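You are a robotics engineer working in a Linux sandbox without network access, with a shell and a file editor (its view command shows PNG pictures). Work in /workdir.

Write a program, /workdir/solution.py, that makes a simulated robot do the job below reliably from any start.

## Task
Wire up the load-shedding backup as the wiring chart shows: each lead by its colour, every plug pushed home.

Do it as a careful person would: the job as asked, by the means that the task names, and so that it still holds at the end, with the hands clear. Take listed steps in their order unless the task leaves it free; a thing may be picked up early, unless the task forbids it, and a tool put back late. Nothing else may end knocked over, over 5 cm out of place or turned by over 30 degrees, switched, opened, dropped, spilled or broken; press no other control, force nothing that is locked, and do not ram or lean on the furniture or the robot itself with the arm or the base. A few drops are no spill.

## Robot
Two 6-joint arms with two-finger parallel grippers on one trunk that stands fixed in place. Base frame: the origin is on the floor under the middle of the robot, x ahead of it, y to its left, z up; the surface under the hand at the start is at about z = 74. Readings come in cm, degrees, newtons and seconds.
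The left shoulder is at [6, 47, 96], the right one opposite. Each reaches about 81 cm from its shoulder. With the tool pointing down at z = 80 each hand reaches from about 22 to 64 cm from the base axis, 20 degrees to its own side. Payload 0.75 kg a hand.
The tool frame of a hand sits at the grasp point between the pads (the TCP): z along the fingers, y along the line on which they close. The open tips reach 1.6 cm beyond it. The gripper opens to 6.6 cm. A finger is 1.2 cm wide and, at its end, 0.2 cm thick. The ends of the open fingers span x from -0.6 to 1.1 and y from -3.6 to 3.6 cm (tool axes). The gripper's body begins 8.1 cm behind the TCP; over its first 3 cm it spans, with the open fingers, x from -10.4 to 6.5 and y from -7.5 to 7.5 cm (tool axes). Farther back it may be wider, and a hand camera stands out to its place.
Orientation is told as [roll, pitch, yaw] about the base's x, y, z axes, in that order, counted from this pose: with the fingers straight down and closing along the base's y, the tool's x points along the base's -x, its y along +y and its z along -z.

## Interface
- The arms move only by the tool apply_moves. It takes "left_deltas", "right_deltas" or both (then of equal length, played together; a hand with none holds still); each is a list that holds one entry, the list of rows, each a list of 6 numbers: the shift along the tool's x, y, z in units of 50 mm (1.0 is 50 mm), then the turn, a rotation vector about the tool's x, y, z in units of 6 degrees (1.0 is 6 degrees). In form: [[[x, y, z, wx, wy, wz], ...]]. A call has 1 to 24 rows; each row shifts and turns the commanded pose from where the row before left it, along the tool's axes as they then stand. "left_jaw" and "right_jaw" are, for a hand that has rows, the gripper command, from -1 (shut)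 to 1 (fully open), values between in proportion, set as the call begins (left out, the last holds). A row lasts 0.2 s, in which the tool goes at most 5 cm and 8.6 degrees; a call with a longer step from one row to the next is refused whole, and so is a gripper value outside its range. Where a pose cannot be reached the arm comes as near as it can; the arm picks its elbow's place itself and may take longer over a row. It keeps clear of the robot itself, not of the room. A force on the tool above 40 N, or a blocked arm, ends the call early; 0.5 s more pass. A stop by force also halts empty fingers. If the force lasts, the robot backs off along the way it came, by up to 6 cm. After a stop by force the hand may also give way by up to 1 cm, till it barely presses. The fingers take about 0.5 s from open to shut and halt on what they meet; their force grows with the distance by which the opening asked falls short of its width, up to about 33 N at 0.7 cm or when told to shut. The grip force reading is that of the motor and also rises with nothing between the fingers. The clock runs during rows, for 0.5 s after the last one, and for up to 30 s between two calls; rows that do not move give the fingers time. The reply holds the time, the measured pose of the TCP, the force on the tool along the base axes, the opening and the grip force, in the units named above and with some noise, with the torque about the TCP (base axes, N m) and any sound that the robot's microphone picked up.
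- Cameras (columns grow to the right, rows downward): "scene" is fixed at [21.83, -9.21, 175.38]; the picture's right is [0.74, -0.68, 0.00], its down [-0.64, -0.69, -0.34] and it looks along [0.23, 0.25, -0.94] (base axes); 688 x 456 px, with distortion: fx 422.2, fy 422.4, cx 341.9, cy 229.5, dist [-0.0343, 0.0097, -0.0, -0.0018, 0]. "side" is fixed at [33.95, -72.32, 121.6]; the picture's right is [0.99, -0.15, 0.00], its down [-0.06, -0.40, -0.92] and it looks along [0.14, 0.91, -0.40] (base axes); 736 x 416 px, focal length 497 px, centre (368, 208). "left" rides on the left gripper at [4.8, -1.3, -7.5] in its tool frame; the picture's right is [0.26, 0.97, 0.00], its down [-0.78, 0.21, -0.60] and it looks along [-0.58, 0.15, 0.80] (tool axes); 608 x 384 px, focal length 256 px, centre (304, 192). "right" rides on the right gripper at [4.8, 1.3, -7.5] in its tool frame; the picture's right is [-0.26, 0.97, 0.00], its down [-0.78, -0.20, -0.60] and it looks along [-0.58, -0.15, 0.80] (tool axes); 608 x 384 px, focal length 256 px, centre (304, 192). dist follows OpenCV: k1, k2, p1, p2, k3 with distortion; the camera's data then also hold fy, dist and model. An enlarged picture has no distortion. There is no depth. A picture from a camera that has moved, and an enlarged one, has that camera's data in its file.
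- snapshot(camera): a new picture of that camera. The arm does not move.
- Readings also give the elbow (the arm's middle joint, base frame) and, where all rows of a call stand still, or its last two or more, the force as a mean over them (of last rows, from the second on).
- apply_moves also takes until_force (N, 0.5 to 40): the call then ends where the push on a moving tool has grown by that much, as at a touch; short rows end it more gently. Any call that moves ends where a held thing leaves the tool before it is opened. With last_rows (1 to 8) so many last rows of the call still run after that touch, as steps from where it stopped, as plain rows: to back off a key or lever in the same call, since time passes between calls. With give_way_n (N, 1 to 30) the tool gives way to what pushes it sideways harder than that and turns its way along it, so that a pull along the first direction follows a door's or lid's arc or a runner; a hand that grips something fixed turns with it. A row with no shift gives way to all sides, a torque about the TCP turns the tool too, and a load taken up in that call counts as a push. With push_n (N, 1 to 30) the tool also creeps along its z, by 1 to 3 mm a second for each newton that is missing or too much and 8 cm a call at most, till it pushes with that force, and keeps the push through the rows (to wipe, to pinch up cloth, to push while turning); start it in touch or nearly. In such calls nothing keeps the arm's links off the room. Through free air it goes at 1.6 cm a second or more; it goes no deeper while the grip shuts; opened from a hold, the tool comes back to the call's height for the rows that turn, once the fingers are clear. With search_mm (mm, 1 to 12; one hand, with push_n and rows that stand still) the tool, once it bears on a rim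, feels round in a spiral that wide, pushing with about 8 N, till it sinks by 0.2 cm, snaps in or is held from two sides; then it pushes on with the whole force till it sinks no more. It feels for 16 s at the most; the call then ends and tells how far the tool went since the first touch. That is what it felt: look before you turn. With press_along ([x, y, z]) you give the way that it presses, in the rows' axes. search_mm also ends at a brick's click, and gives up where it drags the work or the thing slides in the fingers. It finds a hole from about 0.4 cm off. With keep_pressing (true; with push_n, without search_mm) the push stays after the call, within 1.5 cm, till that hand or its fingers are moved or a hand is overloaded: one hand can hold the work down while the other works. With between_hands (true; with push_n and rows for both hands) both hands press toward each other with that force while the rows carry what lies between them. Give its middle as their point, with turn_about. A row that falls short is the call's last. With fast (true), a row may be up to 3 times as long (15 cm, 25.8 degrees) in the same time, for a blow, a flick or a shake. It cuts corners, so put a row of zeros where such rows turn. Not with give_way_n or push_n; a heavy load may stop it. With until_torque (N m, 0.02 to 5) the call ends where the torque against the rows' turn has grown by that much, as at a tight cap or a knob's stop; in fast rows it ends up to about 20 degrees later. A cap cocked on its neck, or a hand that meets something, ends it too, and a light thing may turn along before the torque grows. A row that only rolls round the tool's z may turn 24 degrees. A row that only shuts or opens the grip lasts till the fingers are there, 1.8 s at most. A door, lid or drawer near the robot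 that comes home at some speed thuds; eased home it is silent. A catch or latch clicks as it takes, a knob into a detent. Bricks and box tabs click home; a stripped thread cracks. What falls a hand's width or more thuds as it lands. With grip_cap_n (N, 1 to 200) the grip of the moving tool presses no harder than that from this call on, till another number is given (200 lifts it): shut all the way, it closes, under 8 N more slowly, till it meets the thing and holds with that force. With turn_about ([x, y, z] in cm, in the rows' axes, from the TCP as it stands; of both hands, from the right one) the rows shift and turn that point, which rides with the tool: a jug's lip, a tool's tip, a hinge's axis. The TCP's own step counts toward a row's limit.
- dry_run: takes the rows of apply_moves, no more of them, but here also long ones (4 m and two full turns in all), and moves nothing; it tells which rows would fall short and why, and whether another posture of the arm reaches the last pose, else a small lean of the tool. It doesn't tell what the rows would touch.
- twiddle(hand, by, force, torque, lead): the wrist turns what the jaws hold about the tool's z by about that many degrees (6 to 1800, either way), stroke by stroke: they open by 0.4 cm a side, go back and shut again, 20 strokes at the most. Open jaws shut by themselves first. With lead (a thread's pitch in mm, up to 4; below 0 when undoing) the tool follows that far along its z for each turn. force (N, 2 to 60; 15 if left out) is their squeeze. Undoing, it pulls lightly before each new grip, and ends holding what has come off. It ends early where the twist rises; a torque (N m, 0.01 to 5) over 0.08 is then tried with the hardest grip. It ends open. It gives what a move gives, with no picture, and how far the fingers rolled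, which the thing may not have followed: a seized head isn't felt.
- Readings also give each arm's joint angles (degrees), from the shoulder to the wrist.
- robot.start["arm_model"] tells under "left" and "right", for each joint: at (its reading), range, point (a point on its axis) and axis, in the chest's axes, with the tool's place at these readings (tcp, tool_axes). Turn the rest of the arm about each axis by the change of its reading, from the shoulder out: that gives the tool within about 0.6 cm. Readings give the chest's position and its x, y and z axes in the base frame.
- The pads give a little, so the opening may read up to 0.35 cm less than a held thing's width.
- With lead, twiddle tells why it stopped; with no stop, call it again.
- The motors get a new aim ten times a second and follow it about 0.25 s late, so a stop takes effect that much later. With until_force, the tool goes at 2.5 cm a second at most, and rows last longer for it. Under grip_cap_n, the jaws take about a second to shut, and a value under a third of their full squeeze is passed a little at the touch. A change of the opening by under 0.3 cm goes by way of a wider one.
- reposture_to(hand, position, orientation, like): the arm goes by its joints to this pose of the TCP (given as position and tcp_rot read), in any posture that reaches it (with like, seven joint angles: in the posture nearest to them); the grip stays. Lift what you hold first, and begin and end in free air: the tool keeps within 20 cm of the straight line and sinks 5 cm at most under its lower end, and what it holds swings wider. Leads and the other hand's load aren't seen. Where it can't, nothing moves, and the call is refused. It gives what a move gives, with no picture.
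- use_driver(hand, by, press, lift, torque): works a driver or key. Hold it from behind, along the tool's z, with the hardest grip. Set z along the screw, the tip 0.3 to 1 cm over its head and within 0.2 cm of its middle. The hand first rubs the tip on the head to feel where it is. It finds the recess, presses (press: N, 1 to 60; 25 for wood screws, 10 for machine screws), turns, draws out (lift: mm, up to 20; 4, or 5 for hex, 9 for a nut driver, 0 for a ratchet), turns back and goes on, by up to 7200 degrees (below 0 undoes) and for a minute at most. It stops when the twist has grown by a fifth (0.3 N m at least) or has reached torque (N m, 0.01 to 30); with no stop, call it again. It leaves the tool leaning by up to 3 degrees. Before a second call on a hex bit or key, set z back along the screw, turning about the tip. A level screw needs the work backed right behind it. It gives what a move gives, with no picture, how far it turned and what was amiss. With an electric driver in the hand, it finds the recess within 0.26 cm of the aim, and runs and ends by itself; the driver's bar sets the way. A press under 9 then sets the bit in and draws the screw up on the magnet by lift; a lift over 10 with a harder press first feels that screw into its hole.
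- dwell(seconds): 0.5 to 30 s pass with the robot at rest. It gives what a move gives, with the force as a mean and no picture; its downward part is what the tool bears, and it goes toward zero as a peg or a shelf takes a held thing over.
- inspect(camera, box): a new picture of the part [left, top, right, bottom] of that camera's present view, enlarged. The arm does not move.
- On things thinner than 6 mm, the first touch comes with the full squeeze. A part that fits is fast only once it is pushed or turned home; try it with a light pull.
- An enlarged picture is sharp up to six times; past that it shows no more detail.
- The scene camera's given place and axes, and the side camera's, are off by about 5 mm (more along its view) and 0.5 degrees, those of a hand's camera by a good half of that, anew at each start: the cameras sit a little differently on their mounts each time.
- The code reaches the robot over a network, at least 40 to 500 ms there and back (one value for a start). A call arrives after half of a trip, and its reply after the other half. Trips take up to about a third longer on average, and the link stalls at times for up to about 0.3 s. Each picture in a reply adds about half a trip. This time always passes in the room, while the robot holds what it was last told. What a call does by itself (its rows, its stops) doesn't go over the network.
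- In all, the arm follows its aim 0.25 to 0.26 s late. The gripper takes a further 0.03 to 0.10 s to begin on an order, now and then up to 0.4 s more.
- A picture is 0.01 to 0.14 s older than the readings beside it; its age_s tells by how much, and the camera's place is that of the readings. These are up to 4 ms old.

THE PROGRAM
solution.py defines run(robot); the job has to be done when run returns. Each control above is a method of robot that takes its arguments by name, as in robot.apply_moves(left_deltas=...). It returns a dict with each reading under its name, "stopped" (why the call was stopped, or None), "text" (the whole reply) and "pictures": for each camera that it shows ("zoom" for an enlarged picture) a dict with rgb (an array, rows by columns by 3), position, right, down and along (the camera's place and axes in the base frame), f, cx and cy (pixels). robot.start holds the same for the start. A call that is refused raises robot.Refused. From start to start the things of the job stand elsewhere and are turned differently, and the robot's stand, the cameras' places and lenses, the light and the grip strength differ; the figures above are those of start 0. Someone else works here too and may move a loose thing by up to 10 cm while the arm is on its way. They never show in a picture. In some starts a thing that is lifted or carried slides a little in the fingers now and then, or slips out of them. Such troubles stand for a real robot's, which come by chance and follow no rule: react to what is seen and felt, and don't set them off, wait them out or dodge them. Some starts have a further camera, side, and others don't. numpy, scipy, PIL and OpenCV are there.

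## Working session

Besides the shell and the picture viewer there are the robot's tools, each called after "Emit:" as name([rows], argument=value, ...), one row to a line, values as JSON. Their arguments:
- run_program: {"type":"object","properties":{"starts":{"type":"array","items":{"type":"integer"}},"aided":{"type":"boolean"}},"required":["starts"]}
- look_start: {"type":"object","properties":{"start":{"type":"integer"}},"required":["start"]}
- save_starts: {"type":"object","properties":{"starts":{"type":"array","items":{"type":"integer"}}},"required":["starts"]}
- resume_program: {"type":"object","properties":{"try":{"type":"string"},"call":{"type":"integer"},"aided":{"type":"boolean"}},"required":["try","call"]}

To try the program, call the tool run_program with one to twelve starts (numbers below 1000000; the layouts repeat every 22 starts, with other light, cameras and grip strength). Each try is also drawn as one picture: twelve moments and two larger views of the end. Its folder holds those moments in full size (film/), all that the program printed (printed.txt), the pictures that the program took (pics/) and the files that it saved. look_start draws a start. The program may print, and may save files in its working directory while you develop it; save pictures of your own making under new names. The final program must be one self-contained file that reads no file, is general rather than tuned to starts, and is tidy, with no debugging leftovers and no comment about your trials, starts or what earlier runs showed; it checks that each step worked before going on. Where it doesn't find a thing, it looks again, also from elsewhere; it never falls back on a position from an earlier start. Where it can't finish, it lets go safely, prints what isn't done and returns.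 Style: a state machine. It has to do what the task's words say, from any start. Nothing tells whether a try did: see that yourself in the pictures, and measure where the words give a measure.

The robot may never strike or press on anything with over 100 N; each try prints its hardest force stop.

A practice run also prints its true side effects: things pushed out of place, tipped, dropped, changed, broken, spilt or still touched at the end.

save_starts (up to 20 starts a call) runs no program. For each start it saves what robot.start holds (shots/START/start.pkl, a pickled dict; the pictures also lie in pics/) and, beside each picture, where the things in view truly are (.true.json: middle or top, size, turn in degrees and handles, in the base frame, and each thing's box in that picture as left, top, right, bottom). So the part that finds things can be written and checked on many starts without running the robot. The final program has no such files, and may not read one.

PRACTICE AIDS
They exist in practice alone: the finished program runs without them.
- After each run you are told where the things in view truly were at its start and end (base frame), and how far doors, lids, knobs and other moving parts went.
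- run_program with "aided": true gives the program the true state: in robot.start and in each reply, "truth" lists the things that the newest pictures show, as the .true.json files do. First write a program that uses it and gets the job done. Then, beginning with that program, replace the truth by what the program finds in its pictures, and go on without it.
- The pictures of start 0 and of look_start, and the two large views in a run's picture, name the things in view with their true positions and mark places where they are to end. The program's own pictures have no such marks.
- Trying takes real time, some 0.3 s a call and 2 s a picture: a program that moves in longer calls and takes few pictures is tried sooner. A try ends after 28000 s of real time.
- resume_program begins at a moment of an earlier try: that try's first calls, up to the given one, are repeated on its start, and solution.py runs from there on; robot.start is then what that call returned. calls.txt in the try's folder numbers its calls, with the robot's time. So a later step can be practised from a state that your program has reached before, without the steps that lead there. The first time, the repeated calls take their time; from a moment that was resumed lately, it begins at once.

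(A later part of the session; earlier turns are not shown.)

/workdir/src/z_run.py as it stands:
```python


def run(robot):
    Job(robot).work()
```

View /workdir/tmp/o.png

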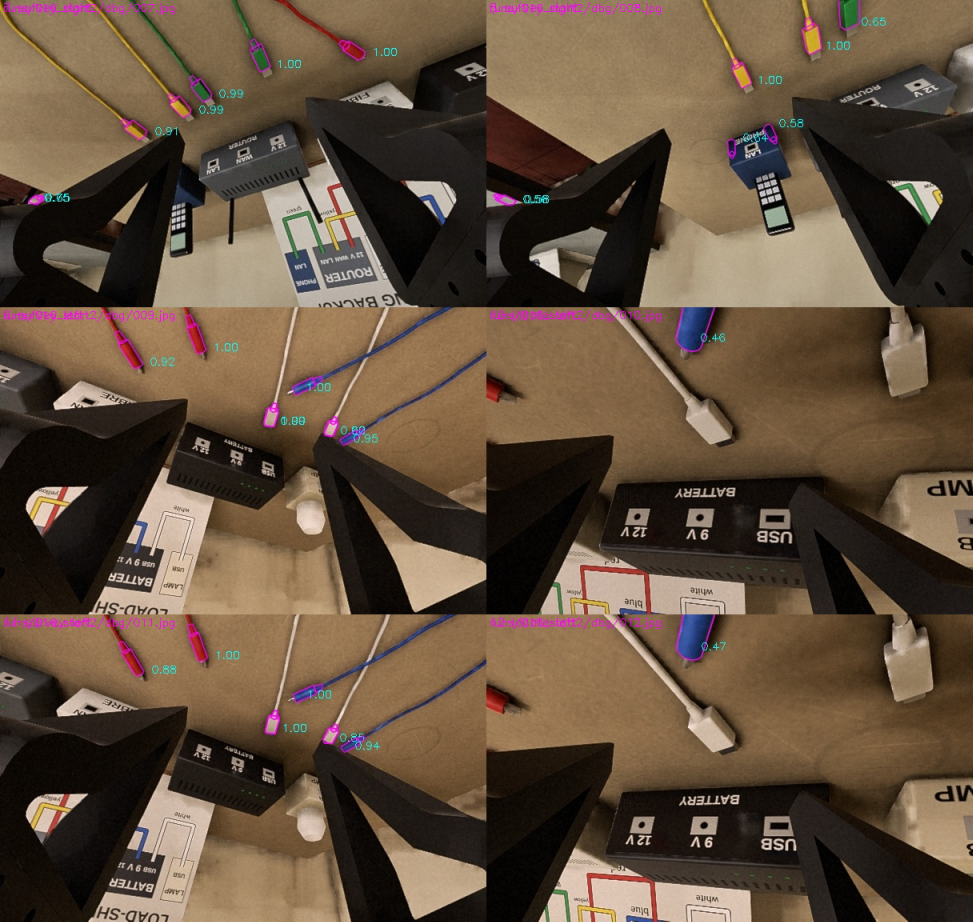

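```bash
cd /workdir && wc -l src/*.py && cat build.sh && cat src/a_head.py src/b_geom.py src/c_panel.py
```

```text
   82 src/a_head.py
  112 src/b_geom.py
  161 src/c_panel.py
  180 src/d_plug.py
   92 src/e_find.py
  148 src/f_arm.py
  397 src/g_job.py
    4 src/z_run.py
 1176 total
#!/bin/bash
# build.sh [extra file]
cd /workdir; cat src/[a-y]_*.py ${1:-src/z_run.py} > solution.py; python3 -m py_compile solution.py && wc -l solution.py
"""Wire up the load-shedding backup: five leads, ten plugs, each pushed home.

The hand cameras do all the measuring. The printed fronts of the devices tell where a camera
truly is, the outline of a plug tells how it lies or sits in the fingers, and the arm is steered
by the difference. Lengths are in cm, in the base frame, unless something else is said.
"""
from dataclasses import dataclass

import cv2
import numpy as np
from scipy import ndimage
from scipy.spatial.transform import Rotation

# ---------------------------------------------------------------------------- the things

TABLE_Z = 74.0
SOCKET_HEIGHT = 3.5
BEZEL = (2.2, 1.6)
TIP_REACH, TIP_BACK, TIP_FRONT = 1.6, 0.7, -0.3     # the end of a finger, in the tool's frame

# The wiring chart: the two sockets of each lead, the one farther left first.
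WIRING = {
    "white": ("LAMP USB", "BATTERY USB"),
    "blue": ("BATTERY 9 V", "FIBRE 9 V"),
    "red": ("BATTERY 12 V", "ROUTER 12 V"),
    "yellow": ("FIBRE LAN", "ROUTER WAN"),
    "green": ("ROUTER LAN", "PHONE LAN"),
}


@dataclass(frozen=True)
class Device:
    """A box in the row; y is counted along the row from the middle of the fibre box."""
    y: float
    width: float
    height: float
    grey: int
    letter_height: float
    sockets: tuple


DEVICES = {
    "LAMP": Device(37.5, 7, 5.5, 175, 1.165, (("USB", 0, "usb-c"),)),
    "BATTERY": Device(19.5, 19, 6.7, 30, 0.82,
                      (("USB", 6, "usb-a"), ("9 V", 0, "barrel"), ("12 V", -6, "barrel"))),
    "FIBRE": Device(0, 12, 6.0, 192, 1.165, (("9 V", 3, "barrel"), ("LAN", -3, "network"))),
    "ROUTER": Device(-18.5, 18, 5.8, 71, 0.9,
                     (("12 V", 6, "barrel"), ("WAN", 0, "network"), ("LAN", -6, "network"))),
    "PHONE": Device(-36, 8, 5.7, 54, 1.055, (("LAN", 0, "network"),)),
}
SOCKETS = {f"{name} {label}": (device.y + y, kind)
           for name, device in DEVICES.items() for label, y, kind in device.sockets}
HOLES = {"usb-c": (0.96, 0.38), "usb-a": (1.31, 0.56), "barrel": (0.66, 0.66),
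         "network": (1.3, 0.91)}

# The lettering on the fronts: each sign's pitch and strokes, capitals being 69 high.
LETTERS = {
    "A": (72, "6,-10 35,75 66,-10|24,23 50,23"),
    "B": (72, "14,36 14,65 45,64 57,56 57,49 48,36 14,37 14,5 48,6 60,14 61,24 48,37"),
    "E": (67, "56,64 14,64 14,4 58,5|14,35 53,35"),
    "F": (61, "50,65 13,65 13,-9|13,32 48,32"),
    "H": (72, "13,78 13,-9|58,78 58,-9|13,36 58,36"),
    "I": (28, "13,78 13,-9"),
    "L": (61, "14,78 14,4 52,4"),
    "M": (83, "12,-9 14,80 41,6 69,80 71,-9"),
    "N": (72, "13,-9 13,73 59,-5 59,78"),
    "O": (78, "39,66 18,58 10,34 19,11 39,3 60,11 69,35 59,59 39,66"),
    "P": (67, "14,-9 14,65 46,63 56,54 56,39 44,30 14,30"),
    "R": (72, "14,-9 14,65 48,64 60,55 59,41 48,32 14,32|43,30 68,-9"),
    "S": (67, "53,58 39,67 21,66 11,53 17,42 53,31 56,17 44,4 22,6 10,15"),
    "T": (61, "6,64 55,64|31,64 31,-9"),
    "U": (72, "14,78 13,21 20,9 37,3 52,10 59,20 59,78"),
    "V": (67, "5,77 33,-5 61,77"),
    "W": (94, "4,80 25,-9 47,74 68,-9 89,80"),
    "Y": (67, "5,78 33,29 62,78|33,30 33,-9"),
    "1": (56, "12,55 31,66 31,5|12,4 48,4"),
    "2": (56, "12,55 19,64 37,66 46,51 40,38 14,15 9,4 47,4"),
    "9": (56, "47,37 30,30 18,30 9,45 16,61 34,67 45,50 45,19 35,4 21,3 13,10"),
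    " ": (28, ""),
}
KERNING = {"AT": -7, "WA": -5, "RY": -4}


# ---------------------------------------------------------------------------- geometry

UP = np.array([0.0, 0.0, 1.0])
AHEAD = np.array([1.0, 0.0, 0.0])
FINGERS_DOWN = np.diag([-1.0, 1.0, -1.0])


def turn(rotvec):
    return Rotation.from_rotvec(rotvec).as_matrix()


def rotvec(matrix):
    return Rotation.from_matrix(matrix).as_rotvec()


def euler(roll, pitch, yaw):
    return Rotation.from_euler("xyz", [roll, pitch, yaw], degrees=True).as_matrix()


def wrap(degrees):
    return (degrees + 180) % 360 - 180


class Pose:
    """A rigid frame: its axes (the columns of R) and its origin p."""

    def __init__(self, R, p):
        self.R, self.p = np.asarray(R, float), np.asarray(p, float)

    def __matmul__(self, other):
        return Pose(self.R @ other.R, self.R @ other.p + self.p)

    def __call__(self, points):
        return np.asarray(points) @ self.R.T + self.p

    def inverse(self):
        return Pose(self.R.T, -self.R.T @ self.p)

    def shifted(self, by):
        return Pose(self.R, self.p + by)

    def nudged(self, step):
        """Shifted by step[:3] and turned about its origin by the rotation vector step[3:]."""
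        return Pose(turn(step[3:]) @ self.R, self.p + step[:3])

    def minus(self, other):
        """The step that nudges the other pose into this one."""
        return np.r_[self.p - other.p, rotvec(self.R @ other.R.T)]

    @property
    def heading(self):
        return np.degrees(np.arctan2(self.R[1, 0], self.R[0, 0]))


def tool_at(point, pitch, heading=0.0):
    """A hand whose fingers lean forward from straight down by minus the pitch."""
    return Pose(euler(0, pitch, heading) @ FINGERS_DOWN, point)


class View:
    """A picture with the pose of its camera: as read, and as believed to be."""

    def __init__(self, picture):
        self.rgb = np.ascontiguousarray(picture["rgb"], dtype=np.uint8)
        self.f = picture["f"]
        self.centre = np.array([picture["cx"], picture["cy"]]) - 0.5
        axes = np.array([picture["right"], picture["down"], picture["along"]]).T
        self.read = Pose(Rotation.from_matrix(axes).as_matrix(), picture["position"])
        self.pose = self.read

    def project(self, points, pose=None):
        pose = pose or self.pose
        seen = (np.asarray(points, float) - pose.p) @ pose.R
        return seen[..., :2] / np.maximum(seen[..., 2:], 0.5) * self.f + self.centre

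    def inside(self, pixels, margin=0):
        size = np.array(self.rgb.shape[1::-1])
        return np.all((pixels >= margin) & (pixels <= size - 1 - margin), axis=-1)

    def silhouette(self, corners):
        """A mask of the pixels that the convex solid with these corners covers."""
        pixels = (np.clip(self.project(corners), -3000, 3000) * 8).round().astype(np.int32)
        mask = np.zeros(self.rgb.shape[:2], np.uint8)
        return cv2.fillConvexPoly(mask, cv2.convexHull(pixels), 1, shift=3)

    def sample(self, image, pixels, border=0):
        """The image's values at a two-dimensional array of pixel places."""
        pixels = np.clip(pixels, -1e4, 1e4).astype(np.float32)
        return cv2.remap(image, pixels[..., 0], pixels[..., 1], cv2.INTER_LINEAR,
                         borderValue=(border,) * 4)


def solve_pose(pose, prior, spread, misses, rounds=5):
    """The pose near the prior that makes misses(pose), rows in units of noise, robustly small."""
    for slack in np.geomspace(2.0 ** rounds, 2.0, rounds):
        miss = misses(pose)
        slope = np.stack([(misses(pose.nudged(step)) - miss).ravel() / 1e-4
                          for step in np.eye(6) * 1e-4], axis=1)
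        weight = np.repeat((1 + (miss ** 2).sum(1) / slack ** 2) ** -2.0, miss.shape[1])
        firmness = np.linalg.inv(spread)
        normal = slope.T @ (slope * weight[:, None]) + firmness
        pull = slope.T @ (weight * miss.ravel()) + firmness @ pose.minus(prior)
        pose = pose.nudged(-np.linalg.solve(normal, pull))
    return pose, np.linalg.inv(normal)


def spread_of(cm, degrees, axes=np.eye(3)):
    """The covariance of a pose that is unsure by so much along and about the given axes."""
    both = np.kron(np.eye(2), axes)
    return both @ np.diag(np.r_[np.ones(3) * cm, np.radians(np.ones(3) * degrees)] ** 2) @ both.T


# ---------------------------------------------------------------------------- the device fronts

def likeness(image, patch, floor):
    """The patch's correlation at each place of the image; areas flatter than floor count less."""
    patch = patch - patch.mean()
    image = image - image.mean()
    ones = np.ones_like(patch)
    total, squares = (cv2.matchTemplate(part, ones, cv2.TM_CCORR) for part in (image, image ** 2))
    energy = np.maximum(squares - total ** 2 / patch.size, patch.size * floor ** 2)
    return cv2.matchTemplate(image, patch, cv2.TM_CCORR) / np.sqrt(energy * (patch ** 2).sum())


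class Fronts:
    """A drawing of the row's fronts, matched to pictures to find where their camera was.

    The row's frame has the base's axes and its origin at the foot of the fibre box's front.
    """
    SCALE = 24
    LEFT, RIGHT, TOP, BOTTOM = 44.0, -43.0, 8.5, -1.5

    def __init__(self):
        self.large, self.small = [], []
        self._fine = 4 * self.SCALE
        size = int((self.TOP - self.BOTTOM) * self._fine), int((self.LEFT - self.RIGHT) * self._fine)
        self._sheet = np.full(size, 110, np.uint8)
        for name, device in DEVICES.items():
            self._draw_box(device.y, device.height / 2, device.width, device.height, device.grey)
            ink = 200 if device.grey < 120 else 25
            height = device.letter_height
            self._draw_word(name, device.y, 1.13 - height / 2, height, ink)
            for label, y, kind in device.sockets:
                self._draw_word(label, device.y + y, SOCKET_HEIGHT + 1.03, 0.865, ink)
                self._draw_socket(device.y + y, kind)
        self.sheet = self._shrunk(self._sheet, 4)

    @staticmethod
    def _shrunk(image, times):
        return cv2.resize(image.astype(np.float32), None, fx=1 / times, fy=1 / times,
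                          interpolation=cv2.INTER_AREA)

    def _window(self, y, z, width, height, scale):
        top, left = (self.TOP - z - height / 2) * scale, (self.LEFT - y - width / 2) * scale
        return (slice(round(top), round(top + height * scale)),
                slice(round(left), round(left + width * scale)))

    def _draw_box(self, y, z, width, height, grey):
        self._sheet[self._window(y, z, width, height, self._fine)] = grey

    def _draw_socket(self, y, kind):
        z = SOCKET_HEIGHT
        width, height = HOLES[kind]
        self._draw_box(y, z, *BEZEL, 162)
        if kind == "barrel":
            middle = (np.array([self.LEFT - y, self.TOP - z]) * self._fine - 0.5) * 16
            cv2.circle(self._sheet, tuple(middle.round().astype(int).tolist()),
                       round(width * 8 * self._fine), 15, -1, shift=4)
        else:
            self._draw_box(y, z, width, height, 15)
        self.large.append((y, z + 0.45, 2.9, 3.0))
        self.small.append((y, z, width + 0.5, height + 0.5))
        for side in (-0.5, 0.5):
            for level in (-0.5, 0.5):
                self.small.append((y + side * (BEZEL[0] - 0.1), z + level * (BEZEL[1] - 0.2), 0.7, 0.6))
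                if kind != "barrel":
                    self.small.append((y + side * width, z + level * height, 0.6, 0.55))

    def _draw_word(self, word, y, foot, height, ink):
        unit = height / 69
        pitches = [(LETTERS[sign][0] + KERNING.get(word[k:k + 2], 0)) * unit
                   for k, sign in enumerate(word)]
        band = self._window(y, foot + height / 2, 1, height, self._fine)[0]
        pen = y + sum(pitches) / 2
        self.large.append((y, foot + height / 2, sum(pitches) + 0.4, height + 0.35))
        for sign, pitch in zip(word, pitches):
            for stroke in filter(None, LETTERS[sign][1].split("|")):
                points = np.array([point.split(",") for point in stroke.split()], float) * unit
                pixels = np.c_[self.LEFT - pen + points[:, 0], self.TOP - foot - points[:, 1]]
                pixels = (pixels * self._fine - [0.5, 0.5 + band.start]) * 16
                cv2.polylines(self._sheet[band], [pixels.round().astype(np.int32)], False, ink,
                              round(13 * unit * self._fine), shift=4)
            if sign not in " I":
                self.small.append((pen - pitch / 2, foot + height / 2, pitch + 0.1, height + 0.25))
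            pen -= pitch

    def _flattened(self, view, pose, scale, margin=0.0):
        """The picture as it would look head-on, were its camera at this pose in the row's frame."""
        y = self.LEFT + margin - (np.arange((self.LEFT - self.RIGHT + 2 * margin) * scale) + 0.5) / scale
        z = self.TOP + margin - (np.arange((self.TOP - self.BOTTOM + 2 * margin) * scale) + 0.5) / scale
        plane = np.stack(np.broadcast_arrays(0.0, y[None], z[:, None]), axis=-1)
        grey = cv2.cvtColor(view.rgb, cv2.COLOR_RGB2GRAY).astype(np.float32)
        finer = view.f / np.linalg.norm(pose.p[[0, 2]] - [0, SOCKET_HEIGHT]) / scale
        if finer > 1.3:
            grey = cv2.GaussianBlur(grey, (0, 0), 0.4 * finer)
        return view.sample(grey, view.project(plane, pose))

    def _matches(self, view, pose, patches, reach, least):
        """Pairs of a point on the fronts and the pixel where its surroundings were recognised."""
        scale, pad = self.SCALE, round(reach * self.SCALE) + 1
        flat = cv2.GaussianBlur(self._flattened(view, pose, scale, pad / scale), (0, 0), 0.8)
        coarser = scale * np.linalg.norm(pose.p[[0, 2]] - [0, SOCKET_HEIGHT]) / view.f
        sheet = cv2.GaussianBlur(self.sheet, (0, 0), np.hypot(0.9, 0.9 * coarser))
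        points, found = [], []
        for y, z, width, height in patches:
            corners = [[0, y - width / 2, z - height / 2], [0, y + width / 2, z + height / 2]]
            if not view.inside(view.project(corners, pose)).all():
                continue
            rows, columns = self._window(y, z, width, height, scale)
            around = flat[rows.start:rows.stop + 2 * pad, columns.start:columns.stop + 2 * pad]
            score = likeness(around, sheet[rows, columns], 4)
            r, c = np.unravel_index(score.argmax(), score.shape)
            if score[r, c] < least or not (0 < r < 2 * pad and 0 < c < 2 * pad):
                continue
            peak = [k + (a - b) / (2 * (a + b - 2 * score[r, c]) - 1e-9) for k, a, b in
                    ((c, score[r, c - 1], score[r, c + 1]), (r, score[r - 1, c], score[r + 1, c]))]
            points.append([0, y, z])
            found.append([0, y - (peak[0] - pad) / scale, z - (peak[1] - pad) / scale])
        return np.reshape(points, (-1, 3)), view.project(np.reshape(found, (-1, 3)), pose)

    def fit(self, view, prior, spread, reaches):
        """The camera's pose in the row's frame, its covariance and the features that agree."""
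        pose, result = prior, (prior, spread, 0)
        for reach in reaches:
            patches, least = (self.large, 0.62) if reach > 0.7 else (self.small, 0.86)
            points, pixels = self._matches(view, pose, patches, reach, least)
            if len(points) < 2:
                continue
            per_cm = view.f / ((points - pose.p) @ pose.R[:, 2])
            noise = np.hypot(0.3, per_cm * (0.06 if reach > 0.7 else 0.012))[:, None]

            def misses(trial):
                return (view.project(points, trial) - pixels) / noise

            pose, covariance = solve_pose(pose, prior, spread, misses)
            agreeing = int((np.linalg.norm(misses(pose), axis=1) < 2.5).sum())
            result = pose, covariance, agreeing if reach <= 0.7 else 0
        return result

    def search(self, view):
        """The camera's pose in the row's frame, knowing only its height and rough direction."""
        scale, margin, guesses = 6, 14.0, []
        sheet = cv2.GaussianBlur(self._shrunk(self.sheet, self.SCALE // scale), (0, 0), 0.6)
        for distance in np.geomspace(14, 52, 24):
            pose = Pose(view.pose.R, [-distance, *view.pose.p[1:]])
            flat = self._flattened(view, pose, scale, margin)[9 * scale:-9 * scale]
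            for device in DEVICES.values():
                if len(device.sockets) < 2:
                    continue
                rows, columns = self._window(device.y, 3.0, device.width - 2, 5.4, scale)
                score = likeness(flat, sheet[rows, columns], 12)
                r, c = np.unravel_index(score.argmax(), score.shape)
                lower = (r - rows.start) / scale + 9 - margin
                tilt = (np.arctan2(pose.p[2] - 3 + lower, distance)
                        - np.arctan2(pose.p[2] - 3, distance))
                shift = (c - columns.start) / scale - margin
                guesses.append((score[r, c], pose.nudged(np.array([0, shift, 0, 0, -tilt, 0]))))
        guesses.sort(key=lambda guess: -guess[0])
        fits = [self.fit(view, pose, spread_of([4, 4, 1], 4), (1.4, 1.0, 0.4, 0.2))
                for _, pose in guesses[:4]]
        return max(fits, key=lambda fit: fit[2])
```

```bash
cd /workdir && cat src/d_plug.py src/e_find.py
```

```text
# ---------------------------------------------------------------------------- the plugs

class Shape:
    """A plug. Its frame sits in the middle of the body's front: x along the nose, z up."""
    BOOT = 1.0
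    CORD = 0.22

    def __init__(self, kind, width, height, length, nose, rounding=0.14, boot=(0.405, 0.27)):
        self.kind, self.width, self.height = kind, width, height
        self.length, self.nose = length, nose
        if kind == "barrel":
            self.body = np.vstack([self._ring(x, width / 2 - inset) for x, inset in (
                (0, rounding), (-rounding, 0), (rounding - length, 0), (-length, rounding))])
        else:
            signs = np.array(np.meshgrid(*[[-1, 1]] * 3)).reshape(3, -1).T
            bulge = np.array(np.meshgrid(*[[0, 1]] * 3)).reshape(3, -1).T[1:]
            bulge = rounding * bulge / np.linalg.norm(bulge, axis=1, keepdims=True)
            corner = np.array([length, width, height]) / 2 - rounding
            self.body = (signs[:, None] * (corner + bulge)).reshape(-1, 3) - [length / 2, 0, 0]
        end = -length - self.BOOT
        self.boot = np.vstack([self._ring(-length, boot[0]), self._ring(end, boot[1])])
        self.cord = np.vstack([self._ring(end, self.CORD), self._ring(end - 1.5, self.CORD)])
        self.middle = np.array([-length / 2, 0, 0])

    @staticmethod
    def _ring(x, radius):
        angles = np.radians(np.arange(0, 360, 20))
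        return np.c_[np.full(len(angles), x), radius * np.cos(angles), radius * np.sin(angles)]

    def lying(self, middle, heading):
        """The pose in which the plug lies on the table with its body's middle over this point."""
        R = euler(0, 0, heading)
        return Pose(R, np.r_[middle[:2], self.height / 2] - R @ self.middle)

    def grasp(self, pitch, behind=0.8):
        """The hand's pose in the plug's frame: fingertips just off the table, behind the front."""
        R = tool_at(np.zeros(3), pitch).R
        corners = np.array([[TIP_FRONT, 0, TIP_REACH], [TIP_BACK, 0, TIP_REACH]]) @ R.T
        return Pose(R, [-behind - corners[:, 0].max(), 0, 0.06 - self.height / 2 - corners[:, 2].min()])


SHAPES = {shape.kind: shape for shape in (
    Shape("network", 1.5, 1.3, 2.8, 1.2), Shape("barrel", 1.2, 1.2, 2.8, 0.8, 0.04),
    Shape("usb-a", 1.7, 1.0, 2.8, 0.8), Shape("usb-c", 1.4, 0.9, 2.8, 0.6))}


def tints(rgb):
    """Redness, blueness and brightness on logarithmic scales, so that shade shifts only the last."""
    logs = np.log(np.asarray(rgb, np.float32) + 12)
    return np.stack([logs[..., 0] - logs[..., 1], logs[..., 2] - logs[..., 1], logs.mean(-1)], -1)


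class Outline:
    """Fits the outline of a plug to a picture, leaving out what a given solid in front hides."""

    def __init__(self, view, shape, in_front=None):
        self.view, self.shape = view, shape
        self.open = np.ones(view.rgb.shape[:2], np.uint8)
        if in_front is not None:
            self.open -= view.silhouette(in_front)

    def _hull(self, part, pose):
        pixels = self.view.project(pose(part)).astype(np.float32)
        order = cv2.convexHull(pixels, returnPoints=False).ravel()
        return part[order], pixels[order]

    def drawn(self, pose, parts):
        return np.max([self.view.silhouette(pose(part)) for part in parts], axis=0)

    def _per_cm(self, pose):
        return self.view.f / max((pose(self.shape.middle) - self.view.pose.p) @ self.view.pose.R[:, 2], 1)

    def overlap(self, pose, mask):
        """How well the plug at this pose covers the mask's pixels near it, from 0 to 1."""
        shape = self.shape
        radius = min(round(2.8 * self._per_cm(pose)), 400)
        corner = self.view.project(pose(shape.middle)).round().astype(int) - radius
        low = np.maximum(corner, 0)
        high = np.minimum(corner + 2 * radius + 1, mask.shape[::-1])
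        if (high - low < radius).any():
            return 0.0
        plug, near = np.zeros((2, *(high - low)[::-1]), np.uint8)
        for part in (shape.body, shape.boot, shape.cord):
            pixels = np.clip(self._hull(part, pose)[1] - low, -2000, 2000)
            cv2.fillConvexPoly(plug, (pixels * 8).round().astype(np.int32), 1, shift=3)
        cv2.circle(near, tuple((corner + radius - low).tolist()), radius, 1, -1)
        near &= self.open[low[1]:high[1], low[0]:high[0]]
        seen = mask[low[1]:high[1], low[0]:high[0]]
        return np.count_nonzero(plug & seen & near) / max(np.count_nonzero((plug | seen) & near), 1)

    def climb(self, pose, mask, steps):
        """Nudge the plug by the given steps, then by halves of them, while its overlap grows."""
        centre = Pose(np.eye(3), self.shape.middle)
        best = self.overlap(pose, mask)
        for size in (1, 1, 1, 0.5, 0.5):
            for step in (*steps, *-np.array(steps)):
                trial = (pose @ centre).nudged(size * np.array(step)) @ centre.inverse()
                score = self.overlap(trial, mask)
                if score > best:
                    best, pose = score, trial
        return pose, best

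    def _rim(self, pose):
        """Points of the plug that lie on its outline, with the outline's normals in the picture."""
        shape, per_cm = self.shape, self._per_cm(pose)
        parts = [self._hull(part, pose) for part in (shape.body, shape.boot, shape.cord)]
        points, normals = [], []
        for k, (corners, pixels) in enumerate(parts[:2]):
            sides = np.roll(pixels, -1, axis=0) - pixels
            lengths = np.linalg.norm(sides, axis=1) + 1e-6
            ends = np.cumsum(lengths)
            for along in np.arange(0, ends[-1], 0.1 * per_cm):
                i = np.searchsorted(ends, along)
                share = 1 - (ends[i] - along) / lengths[i]
                pixel = tuple(float(v) for v in pixels[i] + share * sides[i])
                if all(cv2.pointPolygonTest(other, pixel, True) < -0.1 * per_cm
                       for j, (_, other) in enumerate(parts) if j != k):
                    points.append(corners[i] + share * (corners[(i + 1) % len(corners)] - corners[i]))
                    normals.append(np.array([sides[i, 1], -sides[i, 0]]) / lengths[i])
        return np.reshape(points, (-1, 3)), np.reshape(normals, (-1, 2))

    def _belonging(self, pose, doubt):
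        """For each pixel, from 1 if its colour is seen only on the plug to -1 if only around it."""
        shape, per_cm = self.shape, self._per_cm(pose)
        plug = self.drawn(pose, (shape.body, shape.boot))
        depth = cv2.distanceTransform(plug, cv2.DIST_L2, 3) / per_cm
        gap = cv2.distanceTransform(1 - (plug | self.drawn(pose, [shape.cord])), cv2.DIST_L2, 3) / per_cm
        colours = tints(cv2.GaussianBlur(self.view.rgb, (0, 0), 0.8))
        bins = np.clip((colours - [-2.4, -2.4, 2.4]) / [0.05, 0.05, 0.16], 0, [95, 95, 20]).astype(int)
        index = np.ravel_multi_index(np.moveaxis(bins, -1, 0), (96, 96, 21))
        shares = []
        for region in ((depth > 0.8 * doubt) & (self.open > 0), (gap > doubt) & (gap < 1.0)):
            counts = np.bincount(index[region], minlength=96 * 96 * 21).reshape(96, 96, 21)
            counts = (counts / max(region.sum(), 1)).astype(np.float32)
            shares.append(ndimage.gaussian_filter(counts, 0.8)
                          + 0.2 * ndimage.gaussian_filter(counts, (4, 4, 2)))
        return ((shares[0] - shares[1]) / (shares[0] + shares[1] + 1e-7)).ravel()[index]

    def _edges(self, pose, belonging, reach):
        """Where the plug's colour ends near each point of the outline, and how clearly."""
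        view, per_cm = self.view, self._per_cm(pose)
        points, normals = self._rim(pose)
        pixels = view.project(pose(points))
        shown = view.sample(self.open, pixels[None], 1)[0] > 0
        points, normals, pixels = points[shown], normals[shown], pixels[shown]
        if not shown.any():
            return points, normals, pixels, 0
        width = max(2, round(0.1 * per_cm))
        span = max(2, round(reach * per_cm)) + width
        steps = np.arange(-span, span + 1)
        lines = pixels[:, None] + normals[:, None] * steps[:, None]
        beside = normals[:, None, ::-1] * [1, -1] * 0.03 * per_cm
        inner, colour = (np.mean([view.sample(image, lines + k * beside) for k in (-1, 0, 1)], axis=0)
                         for image in (belonging, view.rgb.astype(np.float32)))
        kernel = np.r_[np.ones(width), 0, -np.ones(width)] / (2 * width)
        fall = ndimage.correlate1d(inner, kernel, axis=1)
        fall[:, :width] = fall[:, -width:] = 0
        best = (fall * (1 - 0.3 * (steps / span) ** 2)).argmax(1)
        change = np.linalg.norm(ndimage.gaussian_filter1d(colour, 0.8, axis=1, order=1), axis=2)
        weight = change ** 3 * (np.abs(steps - steps[best, None]) <= max(2, width / 2)) + 1e-9
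        found = pixels + normals * ((weight * steps).sum(1) / weight.sum(1))[:, None]
        clear = (fall[np.arange(len(best)), best] > 0.45) & view.inside(found, 3)
        return points[clear], normals[clear], found[clear], len(points)

    def fit(self, pose, prior, spread, reaches=(0.3, 0.2, 0.1)):
        """The plug's pose and the share of its outline that the picture bears out."""
        support = 0.0
        for reach in reaches:
            points, normals, found, total = self._edges(pose, self._belonging(pose, reach), reach)
            if len(points) < 12:
                return pose, 0.0
            noise = np.hypot(0.5, 0.02 * self._per_cm(pose))

            def misses(trial):
                return ((self.view.project(trial(points)) - found) * normals).sum(1)[:, None] / noise

            pose = solve_pose(pose, prior, spread, misses, 3)[0]
            support = (np.abs(misses(pose)) < 2).sum() / total
        return pose, support

@dataclass
class Sighting:
    """A plug seen lying on the table."""
    colour: str
    shape: Shape
    pose: Pose
    score: float

    @property
    def middle(self):
        return self.pose(self.shape.middle)


class Scene:
    """What one picture shows of the leads on the table in front of the row."""
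    DEPTH = 30.0

    def __init__(self, view):
        self.view = view
        rows, columns = np.indices(view.rgb.shape[:2])
        rays = np.dstack([(np.dstack([columns, rows]) - view.centre) / view.f, np.ones(rows.shape)])
        rays = rays @ view.pose.R.T
        self.range = (view.pose.p[2] - 0.6) / np.maximum(-rays[..., 2], 1e-3)
        self.ground = view.pose.p + rays * self.range[..., None]
        self.zone = (self.ground[..., 0] < 0.5) & (self.ground[..., 0] > -self.DEPTH) & (self.range < 60)
        colours = tints(cv2.GaussianBlur(view.rgb, (0, 0), 0.8))
        table = colours[self.zone] if self.zone.any() else colours.reshape(-1, 3)
        table = np.median(table[table[:, 2] >= np.percentile(table[:, 2], 40)], axis=0)
        red, blue, bright = np.moveaxis(colours - table, -1, 0)
        self.masks = {colour: mask.astype(np.uint8) for colour, mask in {
            "white": (blue > 0.11) & (blue < 0.5) & (abs(red + 0.1) < 0.15) & (bright > -0.1),
            "blue": (blue > 0.55) & (red < -0.27),
            "red": red > 0.55,
            "yellow": (blue < -0.48) & (red > -0.25) & (red < 0.45),
            "green": (red < -0.42) & (blue < 0.1),
        }.items()}

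    def _thick_spots(self, colour):
        """Places on the table where the colour is wider than a cord."""
        thickness = cv2.distanceTransform(self.masks[colour], cv2.DIST_L2, 5)
        thickness = thickness * self.range / self.view.f * self.zone
        for _ in range(5):
            peak = np.unravel_index(thickness.argmax(), thickness.shape)
            if thickness[peak] < 0.42:
                break
            if thickness[peak] < 1.4:
                yield self.ground[peak]
            thickness[np.linalg.norm(self.ground - self.ground[peak], axis=2) < 2.8] = 0

    def _plug_at(self, spot, colour, shape):
        outline, mask = Outline(self.view, shape), self.masks[colour]
        guesses = [shape.lying(spot + along * euler(0, 0, heading)[:, 0], heading)
                   for heading in range(0, 360, 20) for along in (-0.3, 0.5)]
        guess = max(guesses, key=lambda pose: outline.overlap(pose, mask))
        steps = np.diag([0.2, 0.2, 0, 0, 0, np.radians(6)])[[0, 1, 5]]
        guess = outline.climb(guess, mask, steps)[0]
        pose, support = outline.fit(guess, guess, spread_of([1, 1, 0.6], [2.5, 2.5, 15]))
        return Sighting(colour, shape, pose, min(support, outline.overlap(pose, mask) + 0.1))

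    def plugs(self, colour):
        """The plugs of this colour that lie in view, the clearest first."""
        kinds = {SOCKETS[socket][1] for socket in WIRING[colour]}
        found = [max((self._plug_at(spot, colour, SHAPES[kind]) for kind in sorted(kinds)),
                     key=lambda plug: plug.score) for spot in self._thick_spots(colour)]
        return sorted((plug for plug in found if plug.score > 0.55), key=lambda plug: -plug.score)


def camera_on_hand(view, mount, opening):
    """Where the camera truly sits in the tool's frame, from the fingertips' corners; or None."""
    colours = tints(cv2.GaussianBlur(view.rgb, (0, 0), 0.8))
    colours -= np.median(colours[:len(colours) // 2].reshape(-1, 3), axis=0)
    dark = (colours[..., 2] < -0.4) & (abs(colours[..., 0]) < 0.35) & (abs(colours[..., 1]) < 0.55)
    stout = ndimage.distance_transform_edt(dark) > 6
    labels, _ = ndimage.label(dark & (ndimage.distance_transform_edt(~stout) < 11))
    across, through = [], []
    for side in (-1, 1):
        corner = np.array([TIP_BACK, side * opening / 2, TIP_REACH])
        tip, beyond = view.project([corner, corner + [0.8, -0.6 * side, 0]], mount)
        pixels = np.argwhere(labels)[:, ::-1]
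        pixels = pixels[np.linalg.norm(pixels - tip, axis=1) < 2 * np.linalg.norm(beyond - tip)]
        if len(pixels) < 200:
            return None
        owners = labels[pixels[:, 1], pixels[:, 0]]
        pixels = pixels[owners == np.bincount(owners).argmax()]
        ray = mount.R @ np.r_[(pixels[np.argmax(pixels @ (beyond - tip))] - view.centre) / view.f, 1]
        across.append(np.eye(3) - np.outer(ray, ray) / (ray @ ray))
        through.append(across[-1] @ corner)
    place, miss = np.linalg.lstsq(np.vstack(across), np.concatenate(through), rcond=None)[:2]
    if miss[0] > 0.1 ** 2 or np.linalg.norm(place - mount.p) > 1.6:
        return None
    return Pose(mount.R, place)
```

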